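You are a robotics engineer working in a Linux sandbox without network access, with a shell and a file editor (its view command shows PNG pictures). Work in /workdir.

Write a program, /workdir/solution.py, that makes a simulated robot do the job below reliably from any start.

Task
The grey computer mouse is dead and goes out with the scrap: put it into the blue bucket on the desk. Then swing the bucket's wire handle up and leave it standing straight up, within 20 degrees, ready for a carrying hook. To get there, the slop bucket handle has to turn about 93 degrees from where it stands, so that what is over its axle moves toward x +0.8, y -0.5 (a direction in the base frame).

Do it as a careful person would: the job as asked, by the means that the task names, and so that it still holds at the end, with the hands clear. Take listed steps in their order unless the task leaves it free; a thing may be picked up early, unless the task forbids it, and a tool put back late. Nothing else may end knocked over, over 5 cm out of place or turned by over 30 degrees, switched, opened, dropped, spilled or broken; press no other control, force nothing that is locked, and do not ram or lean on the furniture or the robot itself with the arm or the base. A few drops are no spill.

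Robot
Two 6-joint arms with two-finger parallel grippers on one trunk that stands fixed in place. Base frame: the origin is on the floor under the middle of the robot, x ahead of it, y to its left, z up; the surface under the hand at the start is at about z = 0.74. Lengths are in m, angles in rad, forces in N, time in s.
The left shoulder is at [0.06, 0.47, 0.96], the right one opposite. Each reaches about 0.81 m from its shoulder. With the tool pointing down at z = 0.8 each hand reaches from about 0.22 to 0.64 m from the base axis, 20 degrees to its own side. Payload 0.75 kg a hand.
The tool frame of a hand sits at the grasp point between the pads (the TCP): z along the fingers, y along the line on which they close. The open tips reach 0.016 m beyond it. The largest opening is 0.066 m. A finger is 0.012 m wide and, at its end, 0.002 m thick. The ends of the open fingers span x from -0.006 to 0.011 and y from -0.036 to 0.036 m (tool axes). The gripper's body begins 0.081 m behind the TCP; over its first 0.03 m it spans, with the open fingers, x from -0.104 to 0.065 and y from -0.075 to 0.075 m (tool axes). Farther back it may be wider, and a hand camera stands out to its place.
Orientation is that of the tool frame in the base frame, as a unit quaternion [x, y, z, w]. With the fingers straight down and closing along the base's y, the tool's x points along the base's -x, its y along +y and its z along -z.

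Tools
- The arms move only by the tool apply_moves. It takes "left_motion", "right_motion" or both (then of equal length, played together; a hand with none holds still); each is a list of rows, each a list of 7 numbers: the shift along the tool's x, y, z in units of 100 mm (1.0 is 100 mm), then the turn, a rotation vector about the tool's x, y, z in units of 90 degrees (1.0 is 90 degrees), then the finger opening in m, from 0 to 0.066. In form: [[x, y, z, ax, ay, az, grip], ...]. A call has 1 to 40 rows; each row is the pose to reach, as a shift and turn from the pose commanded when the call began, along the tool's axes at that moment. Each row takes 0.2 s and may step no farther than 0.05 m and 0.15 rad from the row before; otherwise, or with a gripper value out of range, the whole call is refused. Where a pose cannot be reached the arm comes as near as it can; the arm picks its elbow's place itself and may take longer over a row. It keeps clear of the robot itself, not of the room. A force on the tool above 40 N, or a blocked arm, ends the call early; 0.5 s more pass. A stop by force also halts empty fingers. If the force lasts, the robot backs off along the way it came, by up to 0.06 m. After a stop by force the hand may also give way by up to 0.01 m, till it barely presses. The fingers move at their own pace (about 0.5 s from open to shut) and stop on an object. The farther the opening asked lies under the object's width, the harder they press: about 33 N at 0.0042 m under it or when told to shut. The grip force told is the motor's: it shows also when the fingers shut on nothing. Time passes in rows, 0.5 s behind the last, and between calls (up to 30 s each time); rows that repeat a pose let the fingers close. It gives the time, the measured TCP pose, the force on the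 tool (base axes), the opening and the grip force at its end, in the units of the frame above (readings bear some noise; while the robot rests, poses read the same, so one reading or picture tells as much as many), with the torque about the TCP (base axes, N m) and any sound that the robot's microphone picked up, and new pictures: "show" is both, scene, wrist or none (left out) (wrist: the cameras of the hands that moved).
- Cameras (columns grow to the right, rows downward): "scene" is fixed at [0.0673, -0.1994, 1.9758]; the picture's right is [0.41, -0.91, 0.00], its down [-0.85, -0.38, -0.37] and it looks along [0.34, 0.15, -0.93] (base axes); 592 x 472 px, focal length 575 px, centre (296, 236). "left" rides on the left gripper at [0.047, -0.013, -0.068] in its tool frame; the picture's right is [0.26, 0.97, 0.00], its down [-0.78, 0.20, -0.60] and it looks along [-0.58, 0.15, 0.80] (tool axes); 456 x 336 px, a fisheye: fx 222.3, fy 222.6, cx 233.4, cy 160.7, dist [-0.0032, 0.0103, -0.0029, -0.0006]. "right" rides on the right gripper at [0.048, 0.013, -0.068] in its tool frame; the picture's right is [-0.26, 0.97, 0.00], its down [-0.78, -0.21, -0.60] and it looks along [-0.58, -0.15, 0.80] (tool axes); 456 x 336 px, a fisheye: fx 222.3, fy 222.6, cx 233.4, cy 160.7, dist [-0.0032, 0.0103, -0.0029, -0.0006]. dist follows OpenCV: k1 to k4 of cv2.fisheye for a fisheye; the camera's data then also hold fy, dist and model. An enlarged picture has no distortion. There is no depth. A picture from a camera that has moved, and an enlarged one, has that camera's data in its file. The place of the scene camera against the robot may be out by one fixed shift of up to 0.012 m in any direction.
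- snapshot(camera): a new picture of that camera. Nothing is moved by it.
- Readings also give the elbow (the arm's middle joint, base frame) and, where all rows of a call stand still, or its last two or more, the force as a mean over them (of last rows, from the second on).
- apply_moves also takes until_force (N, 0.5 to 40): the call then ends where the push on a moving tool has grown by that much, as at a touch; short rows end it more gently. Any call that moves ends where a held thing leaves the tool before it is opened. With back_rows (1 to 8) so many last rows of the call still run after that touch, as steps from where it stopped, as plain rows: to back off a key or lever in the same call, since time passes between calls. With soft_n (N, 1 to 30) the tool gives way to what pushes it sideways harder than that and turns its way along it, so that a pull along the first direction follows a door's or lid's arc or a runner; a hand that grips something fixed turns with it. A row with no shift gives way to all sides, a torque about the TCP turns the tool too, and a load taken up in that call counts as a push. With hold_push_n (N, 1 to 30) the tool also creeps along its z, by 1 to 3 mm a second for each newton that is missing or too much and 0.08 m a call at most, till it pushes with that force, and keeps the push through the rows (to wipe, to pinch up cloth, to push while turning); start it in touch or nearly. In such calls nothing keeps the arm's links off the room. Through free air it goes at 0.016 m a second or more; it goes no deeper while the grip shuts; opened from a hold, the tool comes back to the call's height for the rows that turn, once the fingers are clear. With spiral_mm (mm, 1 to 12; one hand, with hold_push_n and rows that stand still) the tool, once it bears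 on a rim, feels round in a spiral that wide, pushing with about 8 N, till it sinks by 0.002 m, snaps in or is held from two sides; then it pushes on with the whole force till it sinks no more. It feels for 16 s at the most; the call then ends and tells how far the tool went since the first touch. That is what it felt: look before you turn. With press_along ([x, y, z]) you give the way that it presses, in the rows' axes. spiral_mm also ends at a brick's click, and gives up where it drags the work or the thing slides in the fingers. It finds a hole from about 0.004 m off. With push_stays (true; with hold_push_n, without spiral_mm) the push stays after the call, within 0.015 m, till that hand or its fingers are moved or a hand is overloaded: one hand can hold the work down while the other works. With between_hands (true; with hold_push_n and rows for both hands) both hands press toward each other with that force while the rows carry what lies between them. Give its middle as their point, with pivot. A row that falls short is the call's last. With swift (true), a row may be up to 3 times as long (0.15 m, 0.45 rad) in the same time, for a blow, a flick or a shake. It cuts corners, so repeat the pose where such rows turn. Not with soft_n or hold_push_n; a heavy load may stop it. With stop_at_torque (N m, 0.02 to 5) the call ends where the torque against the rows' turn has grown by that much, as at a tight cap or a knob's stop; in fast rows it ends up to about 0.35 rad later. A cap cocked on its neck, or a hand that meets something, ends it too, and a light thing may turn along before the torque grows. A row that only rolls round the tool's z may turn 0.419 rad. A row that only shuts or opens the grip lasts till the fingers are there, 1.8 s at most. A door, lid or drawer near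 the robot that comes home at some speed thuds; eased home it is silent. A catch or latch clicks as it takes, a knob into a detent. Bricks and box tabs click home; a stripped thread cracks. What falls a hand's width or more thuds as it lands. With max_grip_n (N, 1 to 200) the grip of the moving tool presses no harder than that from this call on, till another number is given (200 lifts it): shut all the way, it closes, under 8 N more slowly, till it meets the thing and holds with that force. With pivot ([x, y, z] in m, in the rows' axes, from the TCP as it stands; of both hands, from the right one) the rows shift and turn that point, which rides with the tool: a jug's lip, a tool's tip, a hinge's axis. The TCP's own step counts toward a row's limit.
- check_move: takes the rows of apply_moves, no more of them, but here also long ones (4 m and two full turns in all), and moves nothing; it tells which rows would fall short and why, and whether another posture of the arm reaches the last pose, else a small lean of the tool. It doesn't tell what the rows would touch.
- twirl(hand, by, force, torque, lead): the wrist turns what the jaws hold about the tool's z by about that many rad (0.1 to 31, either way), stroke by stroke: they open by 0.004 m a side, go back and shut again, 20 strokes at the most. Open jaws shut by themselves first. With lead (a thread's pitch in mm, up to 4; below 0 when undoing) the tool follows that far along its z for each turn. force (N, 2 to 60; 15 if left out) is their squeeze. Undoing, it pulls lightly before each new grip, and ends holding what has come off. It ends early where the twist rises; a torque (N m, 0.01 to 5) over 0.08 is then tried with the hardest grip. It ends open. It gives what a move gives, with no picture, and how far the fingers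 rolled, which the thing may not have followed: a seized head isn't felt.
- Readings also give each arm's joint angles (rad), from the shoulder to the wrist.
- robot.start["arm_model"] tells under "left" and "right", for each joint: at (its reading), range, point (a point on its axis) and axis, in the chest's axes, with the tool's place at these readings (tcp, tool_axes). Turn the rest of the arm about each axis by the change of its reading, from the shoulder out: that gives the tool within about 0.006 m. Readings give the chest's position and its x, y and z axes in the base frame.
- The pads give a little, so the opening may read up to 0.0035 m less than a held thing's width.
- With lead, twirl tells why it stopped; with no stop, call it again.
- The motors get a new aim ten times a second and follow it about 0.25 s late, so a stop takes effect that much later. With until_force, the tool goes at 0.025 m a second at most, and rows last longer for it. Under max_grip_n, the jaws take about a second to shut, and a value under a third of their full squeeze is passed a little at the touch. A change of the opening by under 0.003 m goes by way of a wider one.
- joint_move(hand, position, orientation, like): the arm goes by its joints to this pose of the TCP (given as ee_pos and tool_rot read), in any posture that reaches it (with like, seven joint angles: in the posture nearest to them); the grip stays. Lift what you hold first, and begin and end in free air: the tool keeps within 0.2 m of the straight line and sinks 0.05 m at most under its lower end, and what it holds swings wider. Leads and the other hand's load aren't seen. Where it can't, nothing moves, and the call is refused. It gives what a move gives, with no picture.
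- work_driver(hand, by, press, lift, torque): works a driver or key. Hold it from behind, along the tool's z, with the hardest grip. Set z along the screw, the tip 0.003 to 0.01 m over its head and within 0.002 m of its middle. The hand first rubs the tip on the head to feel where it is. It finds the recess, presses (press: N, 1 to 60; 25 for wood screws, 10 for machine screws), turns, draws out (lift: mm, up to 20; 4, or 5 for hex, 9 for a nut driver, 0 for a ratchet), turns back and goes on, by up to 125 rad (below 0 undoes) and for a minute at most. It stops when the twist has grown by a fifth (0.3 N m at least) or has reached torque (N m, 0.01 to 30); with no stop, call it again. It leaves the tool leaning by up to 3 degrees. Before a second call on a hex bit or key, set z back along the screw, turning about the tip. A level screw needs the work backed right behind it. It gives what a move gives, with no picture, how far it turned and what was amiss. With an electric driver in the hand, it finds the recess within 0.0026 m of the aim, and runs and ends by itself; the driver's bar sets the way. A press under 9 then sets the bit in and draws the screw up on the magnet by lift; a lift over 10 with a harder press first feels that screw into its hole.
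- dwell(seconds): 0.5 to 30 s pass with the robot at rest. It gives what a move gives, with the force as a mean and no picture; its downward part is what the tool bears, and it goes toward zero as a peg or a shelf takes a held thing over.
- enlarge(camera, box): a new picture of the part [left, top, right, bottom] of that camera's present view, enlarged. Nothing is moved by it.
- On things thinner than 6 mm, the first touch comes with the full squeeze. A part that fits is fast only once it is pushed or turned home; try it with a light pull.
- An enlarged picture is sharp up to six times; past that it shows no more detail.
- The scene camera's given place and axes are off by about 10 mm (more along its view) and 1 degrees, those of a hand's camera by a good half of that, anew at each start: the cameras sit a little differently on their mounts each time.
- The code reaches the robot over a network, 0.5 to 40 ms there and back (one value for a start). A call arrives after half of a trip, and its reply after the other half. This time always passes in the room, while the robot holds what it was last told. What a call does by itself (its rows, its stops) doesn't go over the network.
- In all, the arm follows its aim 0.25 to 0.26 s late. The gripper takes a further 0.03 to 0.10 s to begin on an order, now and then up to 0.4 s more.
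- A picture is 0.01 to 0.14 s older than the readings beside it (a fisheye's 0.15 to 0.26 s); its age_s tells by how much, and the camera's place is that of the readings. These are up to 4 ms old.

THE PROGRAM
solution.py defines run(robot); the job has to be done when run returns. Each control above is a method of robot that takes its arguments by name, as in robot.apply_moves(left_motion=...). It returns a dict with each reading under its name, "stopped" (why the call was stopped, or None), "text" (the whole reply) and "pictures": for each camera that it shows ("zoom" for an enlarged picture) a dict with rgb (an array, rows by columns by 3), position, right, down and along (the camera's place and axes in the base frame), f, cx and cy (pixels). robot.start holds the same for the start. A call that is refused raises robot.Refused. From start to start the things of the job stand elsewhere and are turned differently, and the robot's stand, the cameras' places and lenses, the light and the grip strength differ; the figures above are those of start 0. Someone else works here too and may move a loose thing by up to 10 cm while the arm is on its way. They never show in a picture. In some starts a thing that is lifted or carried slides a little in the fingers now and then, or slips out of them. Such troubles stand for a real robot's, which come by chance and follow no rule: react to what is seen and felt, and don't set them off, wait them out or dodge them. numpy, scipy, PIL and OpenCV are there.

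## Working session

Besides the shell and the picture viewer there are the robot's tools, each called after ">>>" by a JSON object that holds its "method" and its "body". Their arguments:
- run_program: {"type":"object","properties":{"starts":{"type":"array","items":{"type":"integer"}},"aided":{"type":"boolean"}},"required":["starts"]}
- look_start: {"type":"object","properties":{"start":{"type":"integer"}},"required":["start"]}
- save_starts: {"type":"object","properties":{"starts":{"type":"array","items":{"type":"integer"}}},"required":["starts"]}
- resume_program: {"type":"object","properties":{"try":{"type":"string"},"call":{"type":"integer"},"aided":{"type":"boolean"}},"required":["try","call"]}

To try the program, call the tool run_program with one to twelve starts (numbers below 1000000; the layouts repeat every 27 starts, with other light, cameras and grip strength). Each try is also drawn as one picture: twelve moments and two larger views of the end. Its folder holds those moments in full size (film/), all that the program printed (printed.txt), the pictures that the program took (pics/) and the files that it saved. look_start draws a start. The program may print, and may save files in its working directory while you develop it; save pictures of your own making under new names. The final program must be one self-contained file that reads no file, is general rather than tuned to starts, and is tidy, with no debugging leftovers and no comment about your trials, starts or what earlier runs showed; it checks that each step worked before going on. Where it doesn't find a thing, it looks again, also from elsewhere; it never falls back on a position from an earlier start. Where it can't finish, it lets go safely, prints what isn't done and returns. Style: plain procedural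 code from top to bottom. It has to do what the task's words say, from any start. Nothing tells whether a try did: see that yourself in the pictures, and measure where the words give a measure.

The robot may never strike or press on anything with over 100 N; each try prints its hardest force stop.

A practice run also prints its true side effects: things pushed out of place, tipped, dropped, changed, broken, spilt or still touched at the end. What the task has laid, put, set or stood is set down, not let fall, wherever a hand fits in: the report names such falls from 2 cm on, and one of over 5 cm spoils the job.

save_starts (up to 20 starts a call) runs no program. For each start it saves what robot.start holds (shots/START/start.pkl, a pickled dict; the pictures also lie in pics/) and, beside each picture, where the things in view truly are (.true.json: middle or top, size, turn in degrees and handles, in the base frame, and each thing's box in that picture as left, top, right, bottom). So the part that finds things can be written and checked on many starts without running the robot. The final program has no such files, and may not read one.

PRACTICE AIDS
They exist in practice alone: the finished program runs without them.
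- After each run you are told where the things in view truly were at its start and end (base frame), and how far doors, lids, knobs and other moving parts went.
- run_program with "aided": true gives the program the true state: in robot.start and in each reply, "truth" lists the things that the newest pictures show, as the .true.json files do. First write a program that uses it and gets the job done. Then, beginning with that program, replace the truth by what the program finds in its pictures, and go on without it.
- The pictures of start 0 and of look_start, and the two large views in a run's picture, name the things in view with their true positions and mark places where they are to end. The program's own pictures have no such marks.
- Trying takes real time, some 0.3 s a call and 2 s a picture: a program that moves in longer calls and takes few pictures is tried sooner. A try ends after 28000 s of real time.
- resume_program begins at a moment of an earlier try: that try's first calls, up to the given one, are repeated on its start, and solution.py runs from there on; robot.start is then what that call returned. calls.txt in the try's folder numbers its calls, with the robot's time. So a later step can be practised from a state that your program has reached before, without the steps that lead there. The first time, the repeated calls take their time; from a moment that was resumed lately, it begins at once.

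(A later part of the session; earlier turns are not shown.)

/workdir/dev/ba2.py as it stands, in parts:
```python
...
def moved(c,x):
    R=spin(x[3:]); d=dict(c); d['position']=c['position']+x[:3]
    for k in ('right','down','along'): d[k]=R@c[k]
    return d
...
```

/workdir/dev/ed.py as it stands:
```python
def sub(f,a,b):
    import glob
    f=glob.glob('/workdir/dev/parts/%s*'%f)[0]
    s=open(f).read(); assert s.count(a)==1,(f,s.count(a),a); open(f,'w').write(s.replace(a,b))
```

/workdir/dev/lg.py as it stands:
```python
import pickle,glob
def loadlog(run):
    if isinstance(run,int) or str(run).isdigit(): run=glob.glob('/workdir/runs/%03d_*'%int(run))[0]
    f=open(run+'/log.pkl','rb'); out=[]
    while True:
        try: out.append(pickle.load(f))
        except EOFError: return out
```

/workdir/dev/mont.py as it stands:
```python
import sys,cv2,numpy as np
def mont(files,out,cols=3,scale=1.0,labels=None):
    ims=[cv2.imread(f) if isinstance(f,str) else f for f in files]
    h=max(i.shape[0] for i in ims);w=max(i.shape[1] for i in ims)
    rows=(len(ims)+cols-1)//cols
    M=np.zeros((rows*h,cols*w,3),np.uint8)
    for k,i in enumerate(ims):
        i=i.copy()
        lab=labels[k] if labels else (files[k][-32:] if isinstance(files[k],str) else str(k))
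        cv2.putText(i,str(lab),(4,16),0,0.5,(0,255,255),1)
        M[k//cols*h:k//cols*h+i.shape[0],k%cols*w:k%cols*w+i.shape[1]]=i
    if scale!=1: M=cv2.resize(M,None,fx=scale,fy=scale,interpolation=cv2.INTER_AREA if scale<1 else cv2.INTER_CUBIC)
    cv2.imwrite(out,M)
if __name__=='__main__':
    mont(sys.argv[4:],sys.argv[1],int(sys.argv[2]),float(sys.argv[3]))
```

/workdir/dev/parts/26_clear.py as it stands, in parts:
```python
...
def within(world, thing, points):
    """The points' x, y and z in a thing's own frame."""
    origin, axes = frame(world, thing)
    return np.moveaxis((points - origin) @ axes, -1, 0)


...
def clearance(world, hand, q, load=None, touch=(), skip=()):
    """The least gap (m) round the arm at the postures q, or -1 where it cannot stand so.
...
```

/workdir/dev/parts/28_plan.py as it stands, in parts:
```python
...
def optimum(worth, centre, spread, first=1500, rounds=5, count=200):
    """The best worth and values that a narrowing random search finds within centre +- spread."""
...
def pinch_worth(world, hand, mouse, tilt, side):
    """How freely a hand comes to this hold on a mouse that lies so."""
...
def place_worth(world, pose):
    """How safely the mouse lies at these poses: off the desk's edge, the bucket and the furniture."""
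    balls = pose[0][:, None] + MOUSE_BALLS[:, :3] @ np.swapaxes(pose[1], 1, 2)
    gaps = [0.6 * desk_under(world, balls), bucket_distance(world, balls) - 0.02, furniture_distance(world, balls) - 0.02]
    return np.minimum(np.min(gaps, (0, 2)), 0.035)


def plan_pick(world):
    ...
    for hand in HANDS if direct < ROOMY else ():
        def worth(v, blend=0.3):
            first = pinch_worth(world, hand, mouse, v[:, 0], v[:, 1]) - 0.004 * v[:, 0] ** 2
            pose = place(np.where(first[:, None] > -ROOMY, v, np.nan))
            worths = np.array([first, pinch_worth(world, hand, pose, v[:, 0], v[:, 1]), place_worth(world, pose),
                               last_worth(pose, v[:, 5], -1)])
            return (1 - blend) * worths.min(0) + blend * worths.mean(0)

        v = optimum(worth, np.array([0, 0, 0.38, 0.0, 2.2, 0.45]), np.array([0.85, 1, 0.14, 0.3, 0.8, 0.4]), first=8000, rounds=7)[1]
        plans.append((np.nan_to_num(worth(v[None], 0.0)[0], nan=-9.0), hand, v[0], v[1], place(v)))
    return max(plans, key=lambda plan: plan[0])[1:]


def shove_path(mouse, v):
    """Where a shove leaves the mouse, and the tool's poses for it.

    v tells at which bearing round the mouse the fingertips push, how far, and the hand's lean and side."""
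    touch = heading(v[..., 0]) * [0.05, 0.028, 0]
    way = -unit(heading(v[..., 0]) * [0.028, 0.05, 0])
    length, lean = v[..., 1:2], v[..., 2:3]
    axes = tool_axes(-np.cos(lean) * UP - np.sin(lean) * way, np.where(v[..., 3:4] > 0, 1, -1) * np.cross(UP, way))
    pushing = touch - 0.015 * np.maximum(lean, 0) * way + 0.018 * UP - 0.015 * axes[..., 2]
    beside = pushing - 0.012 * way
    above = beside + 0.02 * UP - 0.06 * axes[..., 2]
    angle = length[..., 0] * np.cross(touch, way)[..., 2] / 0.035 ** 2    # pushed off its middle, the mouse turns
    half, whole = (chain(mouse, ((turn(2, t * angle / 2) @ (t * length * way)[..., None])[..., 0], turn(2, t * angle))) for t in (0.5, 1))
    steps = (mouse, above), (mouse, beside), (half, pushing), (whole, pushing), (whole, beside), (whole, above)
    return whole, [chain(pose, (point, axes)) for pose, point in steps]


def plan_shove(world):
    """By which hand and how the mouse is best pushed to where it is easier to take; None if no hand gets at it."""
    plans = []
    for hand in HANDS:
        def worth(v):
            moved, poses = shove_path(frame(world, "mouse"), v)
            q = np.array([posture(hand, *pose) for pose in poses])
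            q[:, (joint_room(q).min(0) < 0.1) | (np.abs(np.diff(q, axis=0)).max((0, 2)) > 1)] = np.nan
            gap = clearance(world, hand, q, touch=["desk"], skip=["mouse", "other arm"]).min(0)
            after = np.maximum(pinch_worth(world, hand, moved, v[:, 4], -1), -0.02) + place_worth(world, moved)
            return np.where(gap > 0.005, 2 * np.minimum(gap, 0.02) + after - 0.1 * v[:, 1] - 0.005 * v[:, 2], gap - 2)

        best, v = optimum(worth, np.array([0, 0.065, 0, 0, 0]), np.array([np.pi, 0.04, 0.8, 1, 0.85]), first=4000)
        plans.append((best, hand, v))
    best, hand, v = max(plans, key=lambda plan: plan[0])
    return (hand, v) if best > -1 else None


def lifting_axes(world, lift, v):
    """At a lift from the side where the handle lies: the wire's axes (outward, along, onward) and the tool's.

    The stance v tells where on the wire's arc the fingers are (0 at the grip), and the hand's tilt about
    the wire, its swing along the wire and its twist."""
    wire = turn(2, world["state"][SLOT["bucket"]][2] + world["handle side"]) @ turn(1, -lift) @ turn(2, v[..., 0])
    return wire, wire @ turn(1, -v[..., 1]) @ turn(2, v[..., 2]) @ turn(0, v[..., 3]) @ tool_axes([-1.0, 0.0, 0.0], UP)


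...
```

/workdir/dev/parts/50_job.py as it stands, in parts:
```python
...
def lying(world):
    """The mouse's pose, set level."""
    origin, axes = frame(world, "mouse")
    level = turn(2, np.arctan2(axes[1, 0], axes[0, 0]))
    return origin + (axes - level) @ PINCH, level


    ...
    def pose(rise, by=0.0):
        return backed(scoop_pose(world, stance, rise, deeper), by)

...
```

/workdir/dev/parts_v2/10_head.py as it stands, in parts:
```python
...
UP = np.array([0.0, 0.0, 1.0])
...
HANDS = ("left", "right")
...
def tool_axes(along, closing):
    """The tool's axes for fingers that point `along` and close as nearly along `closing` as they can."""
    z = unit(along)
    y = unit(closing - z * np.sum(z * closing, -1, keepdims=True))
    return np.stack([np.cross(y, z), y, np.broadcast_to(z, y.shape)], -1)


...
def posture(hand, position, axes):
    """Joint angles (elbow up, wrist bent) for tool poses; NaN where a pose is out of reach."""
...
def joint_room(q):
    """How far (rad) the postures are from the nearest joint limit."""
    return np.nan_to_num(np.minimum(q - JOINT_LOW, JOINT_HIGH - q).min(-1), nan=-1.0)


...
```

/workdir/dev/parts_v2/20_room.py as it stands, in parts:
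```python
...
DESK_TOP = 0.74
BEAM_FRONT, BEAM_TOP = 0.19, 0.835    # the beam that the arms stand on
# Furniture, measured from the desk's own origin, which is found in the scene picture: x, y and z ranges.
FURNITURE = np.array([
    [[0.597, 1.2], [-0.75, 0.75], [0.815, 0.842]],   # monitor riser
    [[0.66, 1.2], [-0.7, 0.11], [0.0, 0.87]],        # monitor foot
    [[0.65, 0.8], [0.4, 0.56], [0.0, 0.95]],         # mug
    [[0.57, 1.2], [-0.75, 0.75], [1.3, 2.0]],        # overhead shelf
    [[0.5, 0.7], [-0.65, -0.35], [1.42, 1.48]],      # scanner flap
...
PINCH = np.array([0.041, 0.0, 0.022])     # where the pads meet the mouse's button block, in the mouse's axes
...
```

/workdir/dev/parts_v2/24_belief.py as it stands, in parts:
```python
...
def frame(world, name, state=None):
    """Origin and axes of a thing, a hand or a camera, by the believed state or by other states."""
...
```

```bash
cd /workdir && cat dev/parts/40_sight.py dev/parts/45_find.py
```

```text
# ---------------------------------------------------------------- looking

# The share of its outline that a picture has to bear out before a thing counts as seen.
SURE = {"mouse": 0.41, "bucket": 0.3, "handle": 0.38, "desk": 0.33, "left": 0.48, "right": 0.48}
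SHIFTED = {"mouse": [0.08, 0.08, 0.002, 3.0, 0.02, 0.02], "bucket": [0.08, 0.08, 0.05]}
SLID = [0.006, 0.002, 0.006, 0.06, 0.06, 0.5]
YAWS = np.radians(np.arange(-180, 180, 12))
CAMERAS = ("scene", "scene", "left", "right")    # in the order in which they are tried


def look(world, camera, around=None, span=0.0):
    """A picture with the robot at rest; from the scene camera, it can be enlarged to a span round a point."""
    robot = world["robot"]
    note(world, robot.dwell(seconds=0.5))
    if around is None:
        picture = prepared(world, camera, robot.snapshot(camera=camera)["pictures"][camera])
        return picture if camera == "scene" else calibrated(world, picture)
    whole, eye = robot.start["pictures"]["scene"], frame(world, "scene camera")
    half = whole["f"] * span / np.linalg.norm(around - eye[0])
    centre = np.clip(pixels(whole, eye, around[None])[0], half, np.array(whole["rgb"].shape[1::-1]) - half)
    box = np.r_[centre - half, centre + half].round().astype(int).tolist()
    return prepared(world, camera, robot.enlarge(camera=camera, box=box)["pictures"]["zoom"])


def fits(world, picture, thing, states, reach, cover, count):
    """The best fits of a thing near these states or where it is thought to be, as (quality, state, edges)."""
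    finds = seek(world, picture, thing, states, reach)[:count] + seek(world, picture, thing, [world["state"]], 0.006)
    return sorted((refine(world, picture, find, cover) for find in finds), key=lambda fit: -fit[0])


def spot(world, picture, thing, states, reach, loose, count=3):
    """Take a thing into the belief if the picture shows it near these states. Tells whether it does."""
    found = fits(world, picture, thing, states, reach, loose, count)
    if not found or found[0][0] < SURE[thing]:
        return False
    believe(world, picture, [found[0][2]], found[0][1], loose)
    return True


def varied(world, name, *steps):
    """States like the believed one, with one unknown changed by every combination of these steps."""
    return guessed(world, name, world["state"][SLOT[name]] + grid(*steps))


def calibrated(world, picture):
    """Find from the fingers' outlines how a hand's camera sits on its mount."""
    hand, steps = picture["camera"], [-0.005, 0.0, 0.005]
    if world[hand]["calibrated"] or world[hand]["width"] < OPEN - 0.003:
        return picture
    mounts = varied(world, hand + " camera", steps, steps, steps, [0], [0], [0])
    world[hand]["calibrated"] = spot(world, picture, hand, mounts, 0.006, world["cover"], 6)
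    return prepared(world, hand, picture)


def best_borne(world, picture, things, states):
    """Of these states, the one whose outlines the picture bears out best, and its score."""
    scores = np.zeros(len(states))
    for thing in things:
        gradient = slopes(picture, thing, 1.0)
        for k, state in enumerate(states):
            edges = outline(world, picture, thing, state)
            if len(edges["at"]):
                scores[k] += np.sum(borne(match(gradient, edges, 0.0015 * edges["scale"])) - 0.3)
    return states[np.argmax(scores)], scores.max()


def see_mouse(world, picture, reach=0.12, steps=(0,)):
    """Find the mouse near where it is thought to lie, however it is turned."""
    turned = varied(world, "mouse", steps, steps, [0], YAWS, [0], [0])
    world["mouse seen"] = spot(world, picture, "mouse", turned, reach, loosened(world["cover"], "mouse", SHIFTED["mouse"]), 4)
    return world["mouse seen"]


def see_load(world, picture):
    """Measure how the mouse sits between the fingers."""
    world["cover"] = loosened(world["cover"], "mouse", 0.3 * np.array(SLID))
    pivoted = varied(world, "mouse", [0], [0], [0], [0], [0], np.radians(np.arange(-20, 61, 8)) * -1)
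    return spot(world, picture, "mouse", pivoted, 0.012, loosened(world["cover"], "mouse", SLID), 4)


def see_bucket(world, picture):
    """Find the bucket near where it is thought to stand."""
    steps = [0.0, -0.06, 0.06]
    return spot(world, picture, "bucket", varied(world, "bucket", steps, steps, [0]), 0.05,
                loosened(world["cover"], "bucket", SHIFTED["bucket"]), 4)


def handle_states(world, lifts, turns):
    """States with the handle at each of these lifts and the bucket turned on by each of these angles."""
    states = np.repeat(varied(world, "bucket", [0], [0], turns), len(lifts), axis=0)
    states[:, SLOT["handle"]] = grid(turns, lifts)[:, 1:]
    return states


def see_handle(world, picture, lifts):
    """Find the handle at one of these lifts, if need be on a bucket that has turned a little."""
    for turns in ([0.0], [-0.3, -0.2, -0.1, 0.1, 0.2, 0.3]):
        loose = loosened(loosened(world["cover"], "handle", [1.0]), "bucket", [0, 0, max(turns)])
        if spot(world, picture, "handle", handle_states(world, lifts, turns), 0.012, loose, 4):
            return True
    return False


def see_turn(world, picture, lifts):
    """Find from spout and handle how the bucket is turned, with the handle at one of these lifts."""
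    trials = [best_borne(world, picture, ["bucket", "handle"], handle_states(world, [lift], np.radians(np.arange(-180, 180, 4))))
              for lift in lifts]
    before = world["state"], world["cover"]
    world["state"] = max(trials, key=lambda trial: trial[1])[0]
    world["cover"] = loosened(loosened(world["cover"], "bucket", [0, 0, 0.1]), "handle", [0.02])
    if see_handle(world, picture, world["state"][SLOT["handle"]]):
        return True
    world["state"], world["cover"] = before
    return False


# ---------------------------------------------------------------- getting about and searching

NEAR, LEG = 0.11, 0.15    # a gap that a shifted bucket could close, and how far the hand goes there between two looks


def bucket_moved(world):
    """Tells whether the bucket is seen to stand elsewhere than was thought."""
    before = frame(world, "bucket")[0]
    return see_bucket(world, look(world, "scene")) and np.linalg.norm(frame(world, "bucket")[0] - before) > 0.015


def travel(world, hand, goal):
    """Take an arm to a posture through free air; near the bucket it goes leg by leg, with a look before each."""
    load = load_of(world, hand)
    if clearance(world, hand, goal[None], load)[0] < 0:
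        return False
    routes = (route(world, hand, goal, margin) for margin in (0.04, 0.025, 0.012))
    path = next((path for path in routes if path is not None), None)
    if path is None:
        return False
    while len(path):
        points, radii = arm_balls(hand, np.vstack([joints(world, hand), path]), OPEN, load)
        near = (bucket_distance(world, points[1:]) - radii).min(1) < NEAR
        far = np.linalg.norm(points[1:, -1] - points[0, -1], axis=1) > LEG
        count = max(np.argmax(np.r_[(near & far)[:-3], False, False, False, True]), 1)
        if not drive(world, hand, path[:count]):
            return False
        path = path[count:]
        if len(path) and bucket_moved(world):
            return False
    return True


def park(world, hand):
    """Take an arm out of the way and out of the scene camera's view of the desk."""
    for _ in range(3):
        if np.abs(joints(world, hand) - PARKED[hand]).max() < 0.15 or travel(world, hand, PARKED[hand]):
            return
    raise Unfinished(f"the {hand} arm finds no free way back")


def peer(world, point):
    """A picture of a place from the hand that can look at it best, or None."""
    worth, hand, q = plan_lookout(world, point)
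    if worth < 0.01:
        return None
    park(world, other_hand(hand))
    return look(world, hand) if travel(world, hand, q) else None


def find_desk(world):
    states = guessed(world, "desk", grid([0.0], np.arange(-0.3, 0.41, 0.1)))
    if not any(spot(world, look(world, camera), "desk", states, 0.1, world["cover"]) for camera in CAMERAS):
        raise Unfinished("the desk is not to be seen")


def find_bucket(world):
    """Find the bucket anywhere on the desk."""
    states = guessed(world, "bucket", grid([0.42], np.arange(-0.6, 0.61, 0.1), [world["state"][SLOT["bucket"]][2]]))
    loose = loosened(world["cover"], "bucket", [0.3, 0.3, 0])
    if not any(spot(world, look(world, camera), "bucket", states, 0.15, loose) for camera in CAMERAS):
        raise Unfinished("the bucket is not to be seen")


def find_handle(world, lifts):
    """From above, find how the bucket is turned and at which of these lifts its handle is."""
    for camera in CAMERAS:
        axle = frame(world, "handle")[0]
        picture = look(world, camera, axle, 0.2) if camera == "scene" else peer(world, axle)
        if picture is not None and see_bucket(world, picture) and see_turn(world, picture, lifts):
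            return
    raise Unfinished("the bucket's handle is not to be seen")


def find_mouse(world):
    """Find the mouse anywhere on the desk; failing that, look with a hand into the bucket and wherever else it may hide."""
    last, bucket, height = frame(world, "mouse")[0], frame(world, "bucket")[0], MOUSE_SEAT + PINCH[2]
    assume(world, "mouse", [*last[:2], height, 0, 0, 0], DOUBT["mouse"])
    states = guessed(world, "mouse", grid([0.3, 0.52], np.arange(-0.6, 0.61, 0.22), [height], YAWS, [0], [0]))
    tried = []
    for _, state, _ in fits(world, look(world, "scene"), "mouse", states, 0.12, world["cover"], 12):
        world["state"][SLOT["mouse"]] = state[SLOT["mouse"]]
        centre = frame(world, "mouse")[0]
        if len(tried) < 4 and all(np.linalg.norm(centre - other) > 0.04 for other in tried):
            tried.append(centre)
            if see_mouse(world, look(world, "scene", centre, 0.12), 0.04):
                return
    hiding = [last, bucket, *(bucket + 0.19 * heading(np.radians([90, -90]))), *(frame(world, "desk")[0] + grid([0.55], [-0.25, -0.5], [0]))]
    for place in hiding:
        assume(world, "mouse", [*place[:2], height, 0, 0, 0], DOUBT["mouse"])
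        picture = peer(world, frame(world, "mouse")[0] + PINCH)
        if picture is not None and see_mouse(world, picture, 0.07, (0, -0.1, 0.1)):
            return
    raise Unfinished("the mouse is not to be seen")


def survey(world, lifts=LYING):
    """With the arms out of the way, see how the bucket stands."""
    find_bucket(world)
    for hand in HANDS:
        park(world, hand)
    find_handle(world, lifts)
```

```bash
cd /workdir && cat dev/parts/50_job.py dev/spy.py dev/build.sh dev/sm.sh dev/ed.py
```

```text
# ---------------------------------------------------------------- the mouse

def lying(world):
    """The mouse's pose, set level."""
    origin, axes = frame(world, "mouse")
    level = turn(2, np.arctan2(axes[1, 0], axes[0, 0]))
    return origin + (axes - level) @ PINCH, level


def pass_mouse(world, holder, pose, doubt):
    """Note that the mouse, at this pose, now moves with that hand, or with none."""
    world["holder"] = holder
    origin, axes = chain(inverse(frame(world, holder)), pose) if holder else pose
    assume(world, "mouse", [*(origin + axes @ PINCH), *Rotation.from_matrix(axes).as_euler("ZXY")], doubt)


def release(world, hand, seat):
    """Open the fingers over a surface of this height."""
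    origin, axes = lying(world)
    fingers(world, hand, OPEN)
    pass_mouse(world, None, (origin * [1, 1, 0] + seat * UP, axes), SHIFTED["mouse"])
    world["mouse seen"] = False


def holding(world, hand):
    """Tells whether the mouse is still between the fingers; if not, they open."""
    if world[hand]["width"] < 0.025:
        release(world, hand, MOUSE_SEAT)
    return world["holder"] == hand


def pinch_room(world, hand, tilt, side):
    return pinch_worth(world, hand, lying(world), np.array([tilt]), np.array([side]))[0]


def pick(world, hand, tilt, side):
    """Come to the mouse in stages, looking at each, and lift it by its buttons. Tells whether it is held."""
    def target(by):
        return backed(chain(lying(world), hold(tilt, side)), by)

    least = min(pinch_room(world, hand, tilt, side), 0.02) - 0.008
    if not travel(world, hand, posture(hand, *target(STAND_OFF))) or bucket_moved(world):
        world["mouse seen"] = False
        return False
    for here, there in ((STAND_OFF, 0.035), (0.035, 0.0), (0.0, 0.0)):
        seen = see_mouse(world, look(world, hand))
        off = np.linalg.norm(target(here)[0] - frame(world, hand)[0])
        if not seen or pinch_room(world, hand, tilt, side) < least or off > 0.012 + here / 2:
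            back_off(world, hand, STAND_OFF - here)
            return False
        if (here or off > 0.003) and not glide(world, hand, [target(here), target(there)], 0.012, exact=not there):
            back_off(world, hand, 0.06)
            return False
    world["picked at"] = frame(world, hand)
    fingers(world, hand, 0.0)
    pass_mouse(world, hand, frame(world, "mouse"), [0.003, 0.004, 0.003, 0.08, 0.08, 0.08])
    position, axes = target(0.01)
    return holding(world, hand) and glide(world, hand, [(position + 0.02 * UP, axes)], 0.012) and holding(world, hand)


def set_down(world, hand, position, axes):
    """Lay the held mouse on the desk, with the tool at this pose, and see where it lies."""
    if not (travel(world, hand, posture(hand, position + 0.035 * UP, axes)) and holding(world, hand)):
        return
    glide(world, hand, [(position - PRESS * UP, axes)], 0.01)
    release(world, hand, MOUSE_SEAT)
    back_off(world, hand, STAND_OFF)
    see_mouse(world, look(world, hand))


def put_back(world):
    """Lay a mouse that is still held where it was taken from."""
    hand = world["holder"]
    for _ in range(3):
        if world["holder"] and holding(world, hand):
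            set_down(world, hand, *world["picked at"])
    if world["holder"]:
        raise Unfinished("there is no free way to lay the mouse down")


def shove(world, hand, v):
    """Push the mouse out of a tight spot with the fingertips."""
    above = shove_path(lying(world), v)[1][0]
    world["mouse seen"] = False
    park(world, other_hand(hand))
    if not travel(world, hand, posture(hand, *above)) or bucket_moved(world):
        return
    see_mouse(world, look(world, hand))
    moved, poses = shove_path(lying(world), v)
    if np.linalg.norm(poses[0][0] - above[0]) < 0.035:
        fingers(world, hand, 0.03)
        if not glide(world, hand, poses, 0.012):
            back_off(world, hand, 0.06)
        fingers(world, hand, OPEN)
        pass_mouse(world, None, moved, SHIFTED["mouse"])
        see_mouse(world, look(world, hand))


def over_bucket(world, hand):
    """Carry the held mouse over the rim. Gives the postures that lead from there to the floor, or None."""
    for _ in range(6):
        picture = look(world, hand)
        if not holding(world, hand):
            return None
        see_load(world, picture)
        if frame(world, hand)[0][2] > BUCKET_TOP and not see_bucket(world, picture):
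            find_bucket(world)
        entries = (plan_entry(world, hand, bottom) for bottom in (-PRESS, 0.01, 0.025))
        path = next((path for gap, path in entries if gap > -0.015), None)
        if path is None or np.linalg.norm(tool_pose(hand, path[0])[0] - frame(world, hand)[0]) < 0.03:
            return path
        travel(world, hand, path[0])
    return None


def climb(world, hand, path, step):
    """Take a hand back up to the beginning of the path by which it went down."""
    above = np.sum(tool_pose(hand, path[1:])[0][:, 2] > frame(world, hand)[0][2] + 0.005)
    drive(world, hand, path[above::-1], step)


def lay_in_bucket(world, hand):
    """Lay the held mouse on the bucket's floor and see that it lies there."""
    path = over_bucket(world, hand)
    if path is None:
        return
    if drive(world, hand, path[:-2], 0.025):
        drive(world, hand, path[-2:], 0.01)
    if holding(world, hand) and frame(world, hand)[0][2] < tool_pose(hand, path[-1])[0][2] + 0.03:
        release(world, hand, BUCKET_FLOOR)
        climb(world, hand, path[-6:], 0.015)
        see_mouse(world, look(world, hand), 0.05)
    climb(world, hand, path, 0.025)


def in_bucket(world):
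    return np.hypot(*within(world, "bucket", frame(world, "mouse")[0])[:2]) < FOOT_RADIUS - 0.015


def move_mouse(world):
    """Take the mouse one step on: out of a tight spot, into the reach of the arm at the bucket, or into the bucket."""
    hand, tilt, side, place = plan_pick(world)
    room = pinch_room(world, hand, tilt, side)
    push = plan_shove(world) if room < ROOMY else None
    if push:
        return shove(world, *push)
    if room < -0.015:
        raise Unfinished("the mouse lies where no hand can take it")
    park(world, other_hand(hand))
    if pick(world, hand, tilt, side):
        if place:
            set_down(world, hand, *chain(place, hold(tilt, side)))
        else:
            lay_in_bucket(world, hand)
    put_back(world)


def scrap_mouse(world):
    for _ in range(16):
        if not world["mouse seen"]:
            survey(world)
            find_mouse(world)
        if in_bucket(world):
            return
        move_mouse(world)
    raise Unfinished("the mouse would not go into the bucket")


# ---------------------------------------------------------------- the handle

def lift_of(world):
    """How far the handle is raised from the side on which it lay."""
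    lift = world["state"][SLOT["handle"]][0]
    return np.pi - lift if world["handle side"] else lift


def watch_handle(world, hand, degrees=()):
    """Measure bucket and handle with a hand's camera, else from above; the handle lies, or stands at about one of these lifts."""
    lifts = np.r_[LYING[0], np.radians(degrees)]
    for camera, around in ((hand, None), ("scene", frame(world, "handle")[0])):
        picture = look(world, camera, around, 0.2)
        world["cover"] = loosened(world["cover"], "bucket", [0.003, 0.003, 0.02])
        see_bucket(world, picture)
        if see_handle(world, picture, np.pi - lifts if world["handle side"] else lifts):
            return True
    return False


def scoop(world, hand, stance, deeper):
    """Slip a fingertip under the lying handle and lift it past the rim. Tells whether the handle came along."""
    def pose(rise, by=0.0):
        return backed(scoop_pose(world, stance, rise, deeper), by)

    if not (travel(world, hand, posture(hand, *pose(0.0, STAND_OFF))) and watch_handle(world, hand)):
        return False
    if np.linalg.norm(pose(0.0, STAND_OFF)[0] - frame(world, hand)[0]) > 0.045:
        return False
    lifted = (glide(world, hand, [pose(0.0, 0.04), pose(0.0)], 0.012, exact=True) and watch_handle(world, hand, [2])
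              and glide(world, hand, [pose(0.0)], exact=True) and glide(world, hand, [pose(0.8), pose(1.0)], 0.008)
              and watch_handle(world, hand, range(2, 35, 5)) and lift_of(world) > np.radians(8))
    if not lifted:
        back_off(world, hand, 0.06)
    return lifted


def sweep(world, hand, low, high):
    """Push the handle most of the way up, in stages. Tells whether it came along and the bucket stayed."""
    stood = frame(world, "bucket")[0]
    poses = [sweep_pose(world, low, high, share) for share in np.linspace(0, 0.8, 8)]
    for stage in (poses[:4], poses[4:]):
        if not (glide(world, hand, stage, 0.012) and watch_handle(world, hand, range(30, 100, 5))):
            return False
        if lift_of(world) < np.radians(15) or np.linalg.norm(frame(world, "bucket")[0] - stood) > 0.03:
            return False
    return True


def true_up(world, hand, stance):
    """Nudge the handle with either finger till it stands upright."""
    for _ in range(6):
        short = np.pi / 2 - lift_of(world)
        if not np.radians(2.5) < abs(short) < np.radians(45):
            return
        now, then = (pushing_pose(world, lift_of(world) + share * short, stance, float(short < 0)) for share in (0.0, 0.85))
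        miss = frame(world, hand)[0] - now[0]
        touching = np.linalg.norm(miss) < 0.02
        if not (glide(world, hand, [(then[0] + touching * miss, then[1])], 0.006) and watch_handle(world, hand, range(60, 121, 5))):
            return


def swing_handle(world, deeper):
    """Take the handle loosely between the open fingers, swing it up and let go of it."""
    world["handle side"] = np.pi * (world["state"][SLOT["handle"]][0] > np.pi / 2)
    worth, hand, low, high = plan_lift(world)
    if worth < -0.1:
        raise Unfinished("the handle lies where no hand can reach it")
    if not scoop(world, hand, low, deeper):
        return
    if sweep(world, hand, low, high):
        true_up(world, hand, high)
    if lift_of(world) > np.radians(75):
        glide(world, hand, [pushing_pose(world, lift_of(world), high, 0.5)], 0.01)
    back_off(world, hand, 0.06)


def raise_handle(world):
    survey(world)
    for deeper in (0.0, 0.002, 0.004, 0.002, 0.006):
        swing_handle(world, deeper)
        survey(world, np.r_[LYING, STANDING])
        if abs(lift_of(world) - np.pi / 2) < np.radians(14):
            return
    raise Unfinished("the handle would not stay up")


# ---------------------------------------------------------------- the job

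def new_world(robot):
    world = {"robot": robot, "state": np.zeros(ENDS[-1]), "cover": np.diag(np.concatenate(list(DOUBT.values())) ** 2),
             "holder": None, "mouse seen": False, "scene camera": camera_pose(robot.start["pictures"]["scene"]),
             **{hand: {"grip": OPEN, "lag": 0.085, "calibrated": False} for hand in HANDS}}
    note(world, robot.start)
    for hand in HANDS:
        rest(world, hand)
        world[hand + " camera"] = chain(inverse(frame(world, hand)), camera_pose(robot.start["pictures"][hand]))
    world["state"][SLOT["handle"]] = LYING[0]
    return world


def give_up(world):
    """Lay down what is held and take the arms away, as far as that can be done."""
    try:
        put_back(world)
        for hand in HANDS:
            park(world, hand)
    except (Unfinished, world["robot"].Refused) as trouble:
        print(f"The arms are not parked ({trouble}).")


def run(robot):
    world = new_world(robot)
    to_do = ["put the mouse into the bucket", "stand the handle up"]
    try:
        find_desk(world)
        scrap_mouse(world)
        to_do.pop(0)
        raise_handle(world)
    except (Unfinished, robot.Refused) as trouble:
        give_up(world)
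        print(f"Not done: {' and '.join(to_do)} ({trouble}).")
        return
    print("The mouse lies in the bucket and the handle stands upright.")


import pickle as _pk, sys as _sys, time as _time, copy as _copy
class Spy:
    def __init__(s,robot):
        s.r=robot; s.start=robot.start; s.Refused=robot.Refused; s.n=0; s.f=open('log.pkl','wb'); s.t=open('trace.txt','w'); s.s=open('spots.pkl','wb')
        _pk.dump((0,'start',{},robot.start,''),s.f); s.truth={t['name']:t for t in robot.start.get('truth',[])}; s.k=0
    def say(s,*a):
        with np.printoptions(precision=3,suppress=True,linewidth=200): print(*a,file=s.t,flush=True)
    def __getattr__(s,name):
        fn=getattr(s.r,name)
        def call(**kw):
            st=[];f=_sys._getframe(1)
            while f and f.f_code.co_name!='run':
                if f.f_code.co_name not in ('send','drive','w_','scrap_mouse','raise_handle'): st.append(f.f_code.co_name)
                f=f.f_back
            st='>'.join(st[::-1]); s.n+=1
            try: r=fn(**kw)
            except s.Refused as e:
                s.say(s.n,st,'!! REFUSED',e); raise
            for t in r.get('truth',[]) or []: s.truth[t['name']]=t
            _pk.dump((s.n,name,kw,r,st),s.f); s.f.flush()
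            h=kw.get('hand') or ('left' if 'left_motion' in kw else 'right' if 'right_motion' in kw else None)
            extra=[l for l in r['text'].split('\n') if not l.startswith(('time_s','left_','right_','chest','left joints allow','right joints allow','stops so far'))]
            if h: s.say('#%d'%s.n,r['time_s'],st,name if name!='apply_moves' else '',h[0],len(kw.get(h+'_motion',[])),np.array(r[h+'_ee_pos']),'F',np.array(r[h+'_contact_force']).round().astype(int),'w',r[h+'_grip_width'],('!! '+' | '.join(extra)) if extra else '')
            elif name=='dwell' and any('sound' in l.lower() or 'heard' in l.lower() for l in extra): s.say('#%d'%s.n,st,'!!',extra)
            return r
        return call
def _tv(th):
    o={}
    if 'slop bucket' in th: b=th['slop bucket']; o['bucket']=np.r_[b['centre'][:2],np.radians(b['yaw']-90)]
    if 'grey headphones' in th: o['desk']=np.array(th['grey headphones']['centre'][:2])-[0.52,-0.685]
    if 'slop bucket handle' in th: o['handle']=np.radians([90-th['slop bucket handle']['now']])
    if 'grey mouse' in th: m=th['grey mouse']; o['mouse']=np.r_[m['centre'],np.radians(m['yaw']+90),np.radians(m['tilt'])]
    return o
def _est(world,thing):
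    if thing=='mouse':
        o,a=frame(world,'mouse'); return np.r_[o+a@[0,-0.0045,0.019],np.arctan2(a[1,0],a[0,0]),np.arccos(min(1,a[2,2]))]
    return world['state'][SLOT[thing+' camera' if thing in HANDS else thing]]
def _wrap(name,after):
    fn=globals()[name]
    def w_(*a,**k):
        t=_time.process_time(); r=fn(*a,**k); after(r,_time.process_time()-t,*a,**k); return r
    globals()[name]=w_
def _fits(r,t,world,picture,thing,states,reach,cover,count):
    SPY.k+=1; SPY.q=[round(float(f[0]),2) for f in r[:4]]+(['n%d/%d'%(len(r[0][2]['at']),r[0][2]['whole'])] if r else [])
    _pk.dump(dict(k=SPY.k,n=SPY.n,world=_copy.deepcopy({k:v for k,v in world.items() if k!='robot'}),camera=picture['camera'],thing=thing,states=states if len(states)<100 else None,reach=reach,cover=cover,count=count,found=r[:4],truth=dict(SPY.truth)),SPY.s); SPY.s.flush()
def _spot(r,t,world,picture,thing,*a,**k):
    e=_est(world,thing); tv=_tv(SPY.truth).get(thing)
    SPY.say('   s%d'%SPY.k,picture['camera'],thing,'ok' if r else '?? MISS',SPY.q,e,*(['err',wrap(e-tv)] if tv is not None else []),'%.1fs'%t)
_wrap('fits',_fits); _wrap('spot',_spot)
_wrap('plan_pick',lambda r,t,w:SPY.say('   plan_pick',r[0],'tilt %d side %.1f room %.3f'%(np.degrees(r[1]),r[2],pinch_room(w,*r[:3])),r[3] and r[3][0][:2],'from',_est(w,'mouse')[[0,1,3]]))
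_wrap('plan_shove',lambda r,t,w:SPY.say('   plan_shove',r))
_wrap('plan_lift',lambda r,t,w,*a:SPY.say('   plan_lift %.3f'%r[0],r[1],np.degrees(r[2]).round().astype(int),'%.1fs'%t))
_wrap('plan_entry',lambda r,t,w,*a:SPY.say('   plan_entry','%.3f'%r[0],'pitch %.0f'%np.degrees(np.arcsin(chain(tool_pose(a[0],r[1][-1]),load_of(w,a[0]))[1][2,0])),'%.1fs'%t))
_wrap('route',lambda r,t,w,h,g,m:(r is None or t>1) and SPY.say('   route',h,m,'?? NONE' if r is None else len(r),'%.1fs'%t))
_wrap('travel',lambda r,t,w,h,g:r or SPY.say('   ?? travel failed',h,g))
_wrap('glide',lambda r,t,w,h,*a,**k:r or SPY.say('   ?? glide failed',h))
_wrap('plan_lookout',lambda r,t,w,p:SPY.say('   plan_lookout %.3f'%r[0],r[1],p))
def _drive(r,t,w,h,path,*a):
    e=joints(w,h)-path[-1]; SPY.say('      dq',(e*1000).round().astype(int),'lead',(w[h]['lead']*1000).round().astype(int),'mm',((frame(w,h)[0]-tool_pose(h,path[-1])[0])*1000).round().astype(int),'lev %.2f'%lever(h,path[-1]))
_wrap('drive',_drive)
_run=run
def run(robot):
    global SPY,dbg
    SPY=Spy(robot); dbg=SPY.say
    _run(SPY)
cd /workdir; cat dev/parts/*.py dev/spy.py > solution.py; python -m pyflakes solution.py 2>/dev/null; python -c "import solution" && wc -l solution.py
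#!/bin/bash
# summary of runs: bash dev/sm.sh 016
cd /workdir/runs; for d in $1*; do echo "== $d $(tail -1 $d/calls.txt | cut -d' ' -f1-3) | $(tail -2 $d/printed.txt | tr '\n' ' ' | cut -c1-200)"; grep -E '!!|\?\?|plan_pick|plan_lift|plan_look|plan_shove' $d/trace.txt | sed -E 's/; the commanded pose.*//; s/\(the readings.*//; s/ +/ /g' | cut -c1-${W:-170}; done
def sub(f,a,b):
    import glob
    f=glob.glob('/workdir/dev/parts/%s*'%f)[0]
    s=open(f).read(); assert s.count(a)==1,(f,s.count(a),a); open(f,'w').write(s.replace(a,b))
```

```bash
cd /workdir && cat dev/t6.py dev/vt.py dev/x_drag.py; ls runs | tail -30; df -h /workdir | tail -1; du -sh runs
```

```text
# offline: displaced mouse -> pick or shove plans
exec(open('dev/vt.py').read())
np.set_printoptions(precision=2)
rng=np.random.default_rng(int(sys.argv[1])); n=0; easy=0
while n<int(sys.argv[2]):
    s=rng.integers(27); d,th=load(s); w=mk(d,th)
    for h in HANDS: w[h]['read']=PARKED[h]
    o,a=frame(w,'mouse'); kind=n%3
    if kind: o,a=np.array([.38,min(frame(w,'bucket')[0][1]-.24,-.04),.741]),turn(2,2.4)
    o=o+heading(rng.uniform(0,7))*rng.uniform(.04,.1); a=turn(2,rng.uniform(-1,1)*(3.2 if kind==2 else .3))@a
    balls=o+MOUSE_BALLS[:,:3]@a.T
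    if bucket_distance(w,balls).min()<.02 or desk_under(w,o)<.015: continue
    n+=1; pass_mouse(w,None,(o,a),DOUBT['mouse']); out=[]
    for k in range(4):
        hand,tilt,side,place=plan_pick(w); room=pinch_room(w,hand,tilt,side)
        if room>=ROOMY: out.append('pick %s %.3f'%(hand[0],room)); break
        p=plan_shove(w)
        if p is None: out.append('STUCK %.3f'%room); break
        out.append('shove %s %s'%(p[0][0],p[1][:3])); pass_mouse(w,None,shove_path(lying(w),p[1])[0],DOUBT['mouse'])
    if k or 'STUCK' in out[0]: print(s,kind,o[:2],int(np.degrees(np.arctan2(a[1,0],a[0,0]))),*out,flush=True)
    else: easy+=1
print('easy',easy,'of',n)
import sys,time,pickle; sys.path.insert(0,'/workdir/dev')
from ortho import load
from mont import mont
from lg import loadlog
from scipy.optimize import least_squares
for f in ('10_head','20_room','22_looks','24_belief','26_clear','28_plan'): exec(open(f'/workdir/dev/parts/{f}.py').read())
np.set_printoptions(precision=4,suppress=True,linewidth=220)
def upd(w,r):
    if 'left_ee_pos' not in r: return
    for h in HANDS: w.setdefault(h,{}).update(read=np.delete(np.array(r[h+'_joint angles']),2)*JOINT_SIGN[h],width=r[h+'_grip_width'])
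def mk(d,th=None):
    w=dict(state=np.zeros(ENDS[-1]),cover=np.diag(np.concatenate(list(DOUBT.values()))**2),holder=None); upd(w,d)
    w['scene camera']=camera_pose(d['pictures']['scene'])
    for h in HANDS: w[h+' camera']=chain(inverse(tool_pose(h,w[h]['read'])),camera_pose(d['pictures'][h]))
    if th: settruth(w,th)
    return w
def truthvals(th):
    b=th['slop bucket']; m=th['grey mouse']; a=np.radians(m['yaw']+90)
    return {'desk':np.array(th['grey headphones']['centre'][:2])-[0.52,-0.685],'bucket':np.r_[b['centre'][:2],np.radians(b['yaw']-90)],'handle':[np.radians(90-th['slop bucket handle']['now'])],
     'mouse':np.r_[np.r_[m['centre'][:2],m['foot_top_z'][0]]+turn(2,a)@(PINCH+[0,0.0045,0]),a,0,0]}
def settruth(w,th):
    for k,v in truthvals(th).items(): w['state'][SLOT[k]]=v
def draw(pic,edgesl,size=440,pad=25,box=None,mask=False):
    at=np.vstack([e['at'] for e in edgesl]); c=(at.max(0)+at.min(0))/2; h=(at.max(0)-at.min(0)).max()/2+pad
    if box: c,h=np.array(box[:2]),box[2]
    s=size/2/h; src=np.ascontiguousarray(pic['rgb'][...,::-1]); src=(255*(src/255)**0.7).astype(np.uint8)
    if mask: src[~pic['clear'],2]=120
    im=cv2.warpAffine(src,np.array([[s,0,size/2-s*c[0]],[0,s,size/2-s*c[1]]]),(size,size),flags=cv2.INTER_CUBIC)
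    for e in edgesl:
        ok=e['weight']*np.exp(-0.25*(e['off']/e['blur'])**2) if 'off' in e else np.ones(len(e['at']))
        for p,o in zip((e['at']-c)*s+size/2,ok): cv2.circle(im,(int(round(p[0])),int(round(p[1]))),1,(0,255,0) if o>0.4 else (0,0,255),-1)
    return im
import glob
for f in ('30_motion','40_sight','50_job'): exec(open(f'/workdir/dev/parts/{f}.py').read())
def rundir(run): return glob.glob('/workdir/runs/%03d_start%s'%(int(str(run).split('.')[0]),(str(run).split('.')+['*'])[1]))[0]
def spots(run):
    f=open(rundir(run)+'/spots.pkl','rb'); out={}
    while True:
        try: s=pickle.load(f); out[s['k']]=s
        except EOFError: return out
def picof(log,s):
    for n,name,kw,r,st in log[::-1]:
        if n<=s['n'] and name in('snapshot','enlarge'): return prepared(s['world'],s['camera'],list(r['pictures'].values())[0])
def show(run,ks,out='dev/m1.png',cols=4,full=False,mask=False):
    S=spots(run); L=loadlog(rundir(run)); ims=[];lab=[]
    for k in ks:
        s=S[k]; pic=picof(L,s); h,w=pic['rgb'].shape[:2]; e=[f[2] for f in s['found'][:1] if len(f[2]['at'])]
        ims.append(draw(pic,e or [dict(at=np.zeros((1,2)))],box=(w/2,h/2,w/2) if full or not e else None,mask=mask)); lab.append('s%d %s %s'%(k,s['thing'],['%.2f'%f[0] for f in s['found'][:1]]))
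    mont(ims,out,cols,1,lab)
def _run(robot):
    world=new_world(robot); find_desk(world); survey(world); find_mouse(world); hand='right'
    for x0,yaw,tilt,opening,sink,move,dyaw in ((-.015,0,-.5,.03,.008,[-.07,.03,0],0),(-.018,1.4,0,.03,.008,[-.03,-.06,0],0),(-.03,0,-.6,.03,.008,[.02,.04,0],.7),(-.015,0,0,.0,.008,[.06,-.04,0],0)):
        def pose(m,dz):
            ax=turn(2,yaw)@turn(1,tilt)@tool_axes(-UP,np.array([0,-1.,0]))
            tips=np.array([x0,0,0])+np.outer([1,-1],ax[:,1])*opening/2
            z=(.0057+.031*np.sqrt(1-((tips[:,0]+.003)/.057)**2-(tips[:,1]/.03)**2)).max()
            return chain(m,(np.array([x0,0,z+dz])-.015*ax[:,2],ax))
        fingers(world,hand,OPEN)
        travel(world,hand,posture(hand,*pose(lying(world),.06))); see_mouse(world,look(world,hand))
        m=lying(world); m2=(m[0]+move,turn(2,dyaw)@m[1])
        fingers(world,hand,opening)
        glide(world,hand,[pose(m,.02),pose(m,-sink)],.01); look(world,hand)
        glide(world,hand,[pose(m2,-sink)],.01); look(world,hand)
        glide(world,hand,[pose(m2,.06)]); fingers(world,hand,OPEN); see_mouse(world,look(world,hand))
        m3=lying(world); dbg('RESULT',move,dyaw,'got',m3[0]-m[0],rotvec(m3[1]@m[1].T)[2])
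007_start2
008_start2
009_start15
009_start20
010_start20
010_start22
010_start25
011_start22
012_start22
013_start0
014_start1
015_start25
015_start3
015_start6
015_start8
016_start14
016_start25
016_start7
016_start8
017_start12
018_start14
018_start25
018_start26
018_start7
018_start8
019_start14
019_start21
019_start26
019_start7
020_start15
/dev/vda        252G  2.8G   79G   4% /
1.4G	runs
```

View /workdir/start0/pics/000_scene.png

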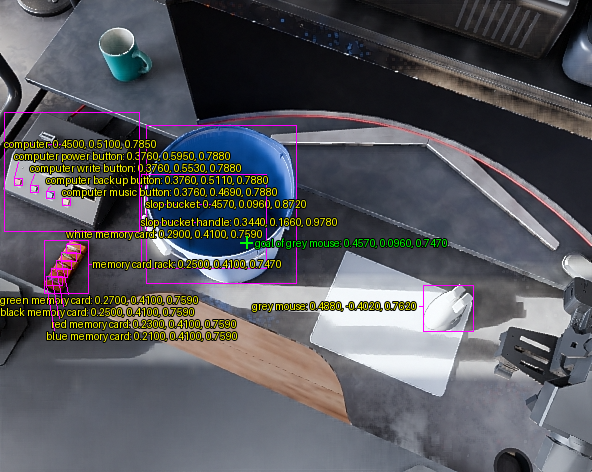

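```bash
cd /workdir && python - <<'E'
exec(open('dev/ed.py').read())
sub('50','''    return pinch_worth(world, hand, lying(world), np.array([tilt]), np.array([side]))[0]''','''    return np.nan_to_num(pinch_worth(world, hand, lying(world), np.array([tilt]), np.array([side]))[0], nan=-1.0)''')
sub('28','''            after = np.maximum(pinch_worth(world, hand, moved, v[:, 4], -1), -0.02) + place_worth(world, moved)
            return np.where(gap > 0.005, 2 * np.minimum(gap, 0.02) + after - 0.1 * v[:, 1] - 0.005 * v[:, 2], gap - 2)

        best, v = optimum(worth, np.array([0, 0.065, 0, 0, 0]), np.array([np.pi, 0.04, 0.8, 1, 0.85]), first=4000)''','''            covered = np.maximum(within(world, "desk", moved[0] + moved[1] @ PINCH)[0] - FURNITURE[0, 0, 0] + 0.08, 0)
            after = np.fmax(pinch_worth(world, hand, moved, v[:, 5], -1), -0.02) + place_worth(world, moved) - covered
            return np.where(gap > 0.005, np.minimum(gap, 0.02) + after - 0.1 * v[:, 1] - 0.005 * (v[:, 2] + v[:, 3] ** 2), gap - 2)

        best, v = optimum(worth, np.array([0, 0.065, 0, 0, 0, 0]), np.array([np.pi, 0.04, 0.8, 0.8, 1, 0.85]), first=6000)''')
sub('28','''    v tells at which bearing round the mouse the fingertips push, how far, and the hand's lean and side."""''','''    v tells at which bearing round the mouse the fingertips push, how far, and the hand's leans (along, across) and side."""''')
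sub('28','''    length, lean = v[..., 1:2], v[..., 2:3]
    axes = tool_axes(-np.cos(lean) * UP - np.sin(lean) * way, np.where(v[..., 3:4] > 0, 1, -1) * np.cross(UP, way))''','''    length, lean, across = v[..., 1:2], v[..., 2:3], np.cross(UP, way)
    axes = tool_axes(-UP - np.tan(lean) * way - np.tan(v[..., 3:4]) * across, np.where(v[..., 4:5] > 0, 1, -1) * across)''')
E
export OMP_NUM_THREADS=1 OPENBLAS_NUM_THREADS=1; sed -i 's/p\[1\]\[:3\]/p[1][:4]/' dev/t6.py; (timeout 550 python dev/t6.py 1 45 > /tmp/a.txt 2>&1 &  timeout 550 python dev/t6.py 2 45 > /tmp/b.txt 2>&1; wait); cat /tmp/a.txt /tmp/b.txt
```

```text
6 0 [ 0.61 -0.37] -37 shove r [-2.12  0.03 -0.8   0.57] STUCK -1.000
23 0 [ 0.59 -0.33] -39 shove r [-2.46  0.03 -0.72 -0.52] shove r [-2.14  0.03 -0.8  -0.8 ] STUCK -1.000
15 1 [ 0.33 -0.16] 145 shove r [-0.26  0.03 -0.48  0.18] pick r 0.034
easy 42 of 45
1 0 [ 0.58 -0.34] -22 shove r [-1.74  0.03 -0.6   0.79] shove r [-2.32  0.03 -0.8  -0.23] shove r [-1.95  0.03 -0.8   0.35] STUCK -1.000
15 0 [ 0.57 -0.3 ] -34 shove r [ 1.81  0.04  0.18 -0.77] pick r 0.016
21 0 [ 0.59 -0.4 ] -38 shove r [-2.47  0.03 -0.73 -0.43] shove r [-2.16  0.03 -0.8  -0.8 ] STUCK -1.000
21 0 [ 0.6  -0.32] -23 shove r [-2.27  0.03 -0.73  0.46] shove r [-1.95  0.03 -0.8   0.77] STUCK -1.000
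13 0 [ 0.63 -0.4 ] -22 shove r [ 3.14  0.03 -0.8  -0.49] STUCK -1.000
14 2 [0.45 0.03] -59 shove r [ 0.39  0.03 -0.3   0.4 ] pick r 0.034
easy 39 of 45
```

```bash
cd /workdir && python - <<'E'
exec(open('dev/ed.py').read())
import re
f='dev/parts/28_plan.py'; s=open(f).read()
a=s.index('def plan_shove'); b=s.index('def lifting_axes')
s=s[:a]+'''def plan_shove(world):
    """By which hand and how the mouse is best pushed to where it is easier to take; None if no push helps."""
    mouse = frame(world, "mouse")

    def handy(hand, pose, tilt):
        covered = np.maximum(within(world, "desk", pose[0] + pose[1] @ PINCH)[0] - RISER_FRONT + 0.08, 0)
        return np.fmax(pinch_worth(world, hand, pose, tilt, -1), -0.02) + place_worth(world, pose) - covered

    plans = []
    for hand in HANDS:
        def worth(v):
            moved, poses = shove_path(mouse, v)
            q = np.array([posture(hand, *pose) for pose in poses])
            q[:, (joint_room(q).min(0) < 0.1) | (np.abs(np.diff(q, axis=0)).max((0, 2)) > 1)] = np.nan
            gap = clearance(world, hand, q, touch=["desk"], skip=["mouse", "other arm"]).min(0)
            cost = 0.1 * v[:, 1] + 0.005 * (v[:, 2] + v[:, 3] ** 2) + np.maximum(0.02 - gap, 0)
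            return np.where(gap > 0.005, handy(hand, moved, v[:, 5]) - cost, gap - 2)

        best, v = optimum(worth, np.array([0, 0.065, 0, 0, 0, 0]), np.array([np.pi, 0.04, 0.8, 1.0, 1, 0.85]), first=6000)
        plans.append((best, hand, v))
    best, hand, v = max(plans, key=lambda plan: plan[0])
    now = handy(hand, (mouse[0][None], mouse[1][None]), np.linspace(-0.85, 0.85, 9)).max()
    return (hand, v) if best > now - 0.012 else None


'''+s[b:]
open(f,'w').write(s)
sub('20','''BEAM_FRONT, BEAM_TOP = 0.19, 0.835    # the beam that the arms stand on
''','''BEAM_FRONT, BEAM_TOP = 0.19, 0.835    # the beam that the arms stand on
RISER_FRONT = 0.597
''')
sub('20','''    [[0.597, 1.2], [-0.75, 0.75], [0.815, 0.842]],   # monitor riser''','''    [[RISER_FRONT, 1.2], [-0.75, 0.75], [0.815, 0.842]],''')
sub('28','''np.array([0, 0, 0.38, 0.0, 2.2, 0.45]), np.array([0.85, 1, 0.14, 0.3, 0.8, 0.4])''','''np.array([-0.08, 0, 0.38, 0.0, 2.2, 0.45]), np.array([0.93, 1, 0.14, 0.3, 0.8, 0.4])''')
E
export OMP_NUM_THREADS=1 OPENBLAS_NUM_THREADS=1; (timeout 550 python dev/t6.py 1 45 > /tmp/a.txt 2>&1 &  timeout 550 python dev/t6.py 2 45 > /tmp/b.txt 2>&1; wait); cat /tmp/a.txt /tmp/b.txt
```

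```text
6 0 [ 0.61 -0.37] -37 STUCK -1.000
23 0 [ 0.59 -0.33] -39 STUCK -1.000
15 1 [ 0.33 -0.16] 145 shove r [-0.54  0.03 -0.46  0.14] pick r 0.034
easy 42 of 45
1 0 [ 0.58 -0.34] -22 STUCK -1.000
15 0 [ 0.57 -0.3 ] -34 shove r [ 1.42  0.08  0.46 -0.98] pick r 0.034
21 0 [ 0.59 -0.4 ] -38 STUCK -1.000
21 0 [ 0.6  -0.32] -23 STUCK -1.000
13 0 [ 0.63 -0.4 ] -22 STUCK -1.000
14 2 [0.45 0.03] -59 shove r [ 0.4   0.03 -0.26  0.38] pick r 0.034
easy 39 of 45
```

```bash
cd /workdir && bash dev/build.sh
```

```text
1665 solution.py
```

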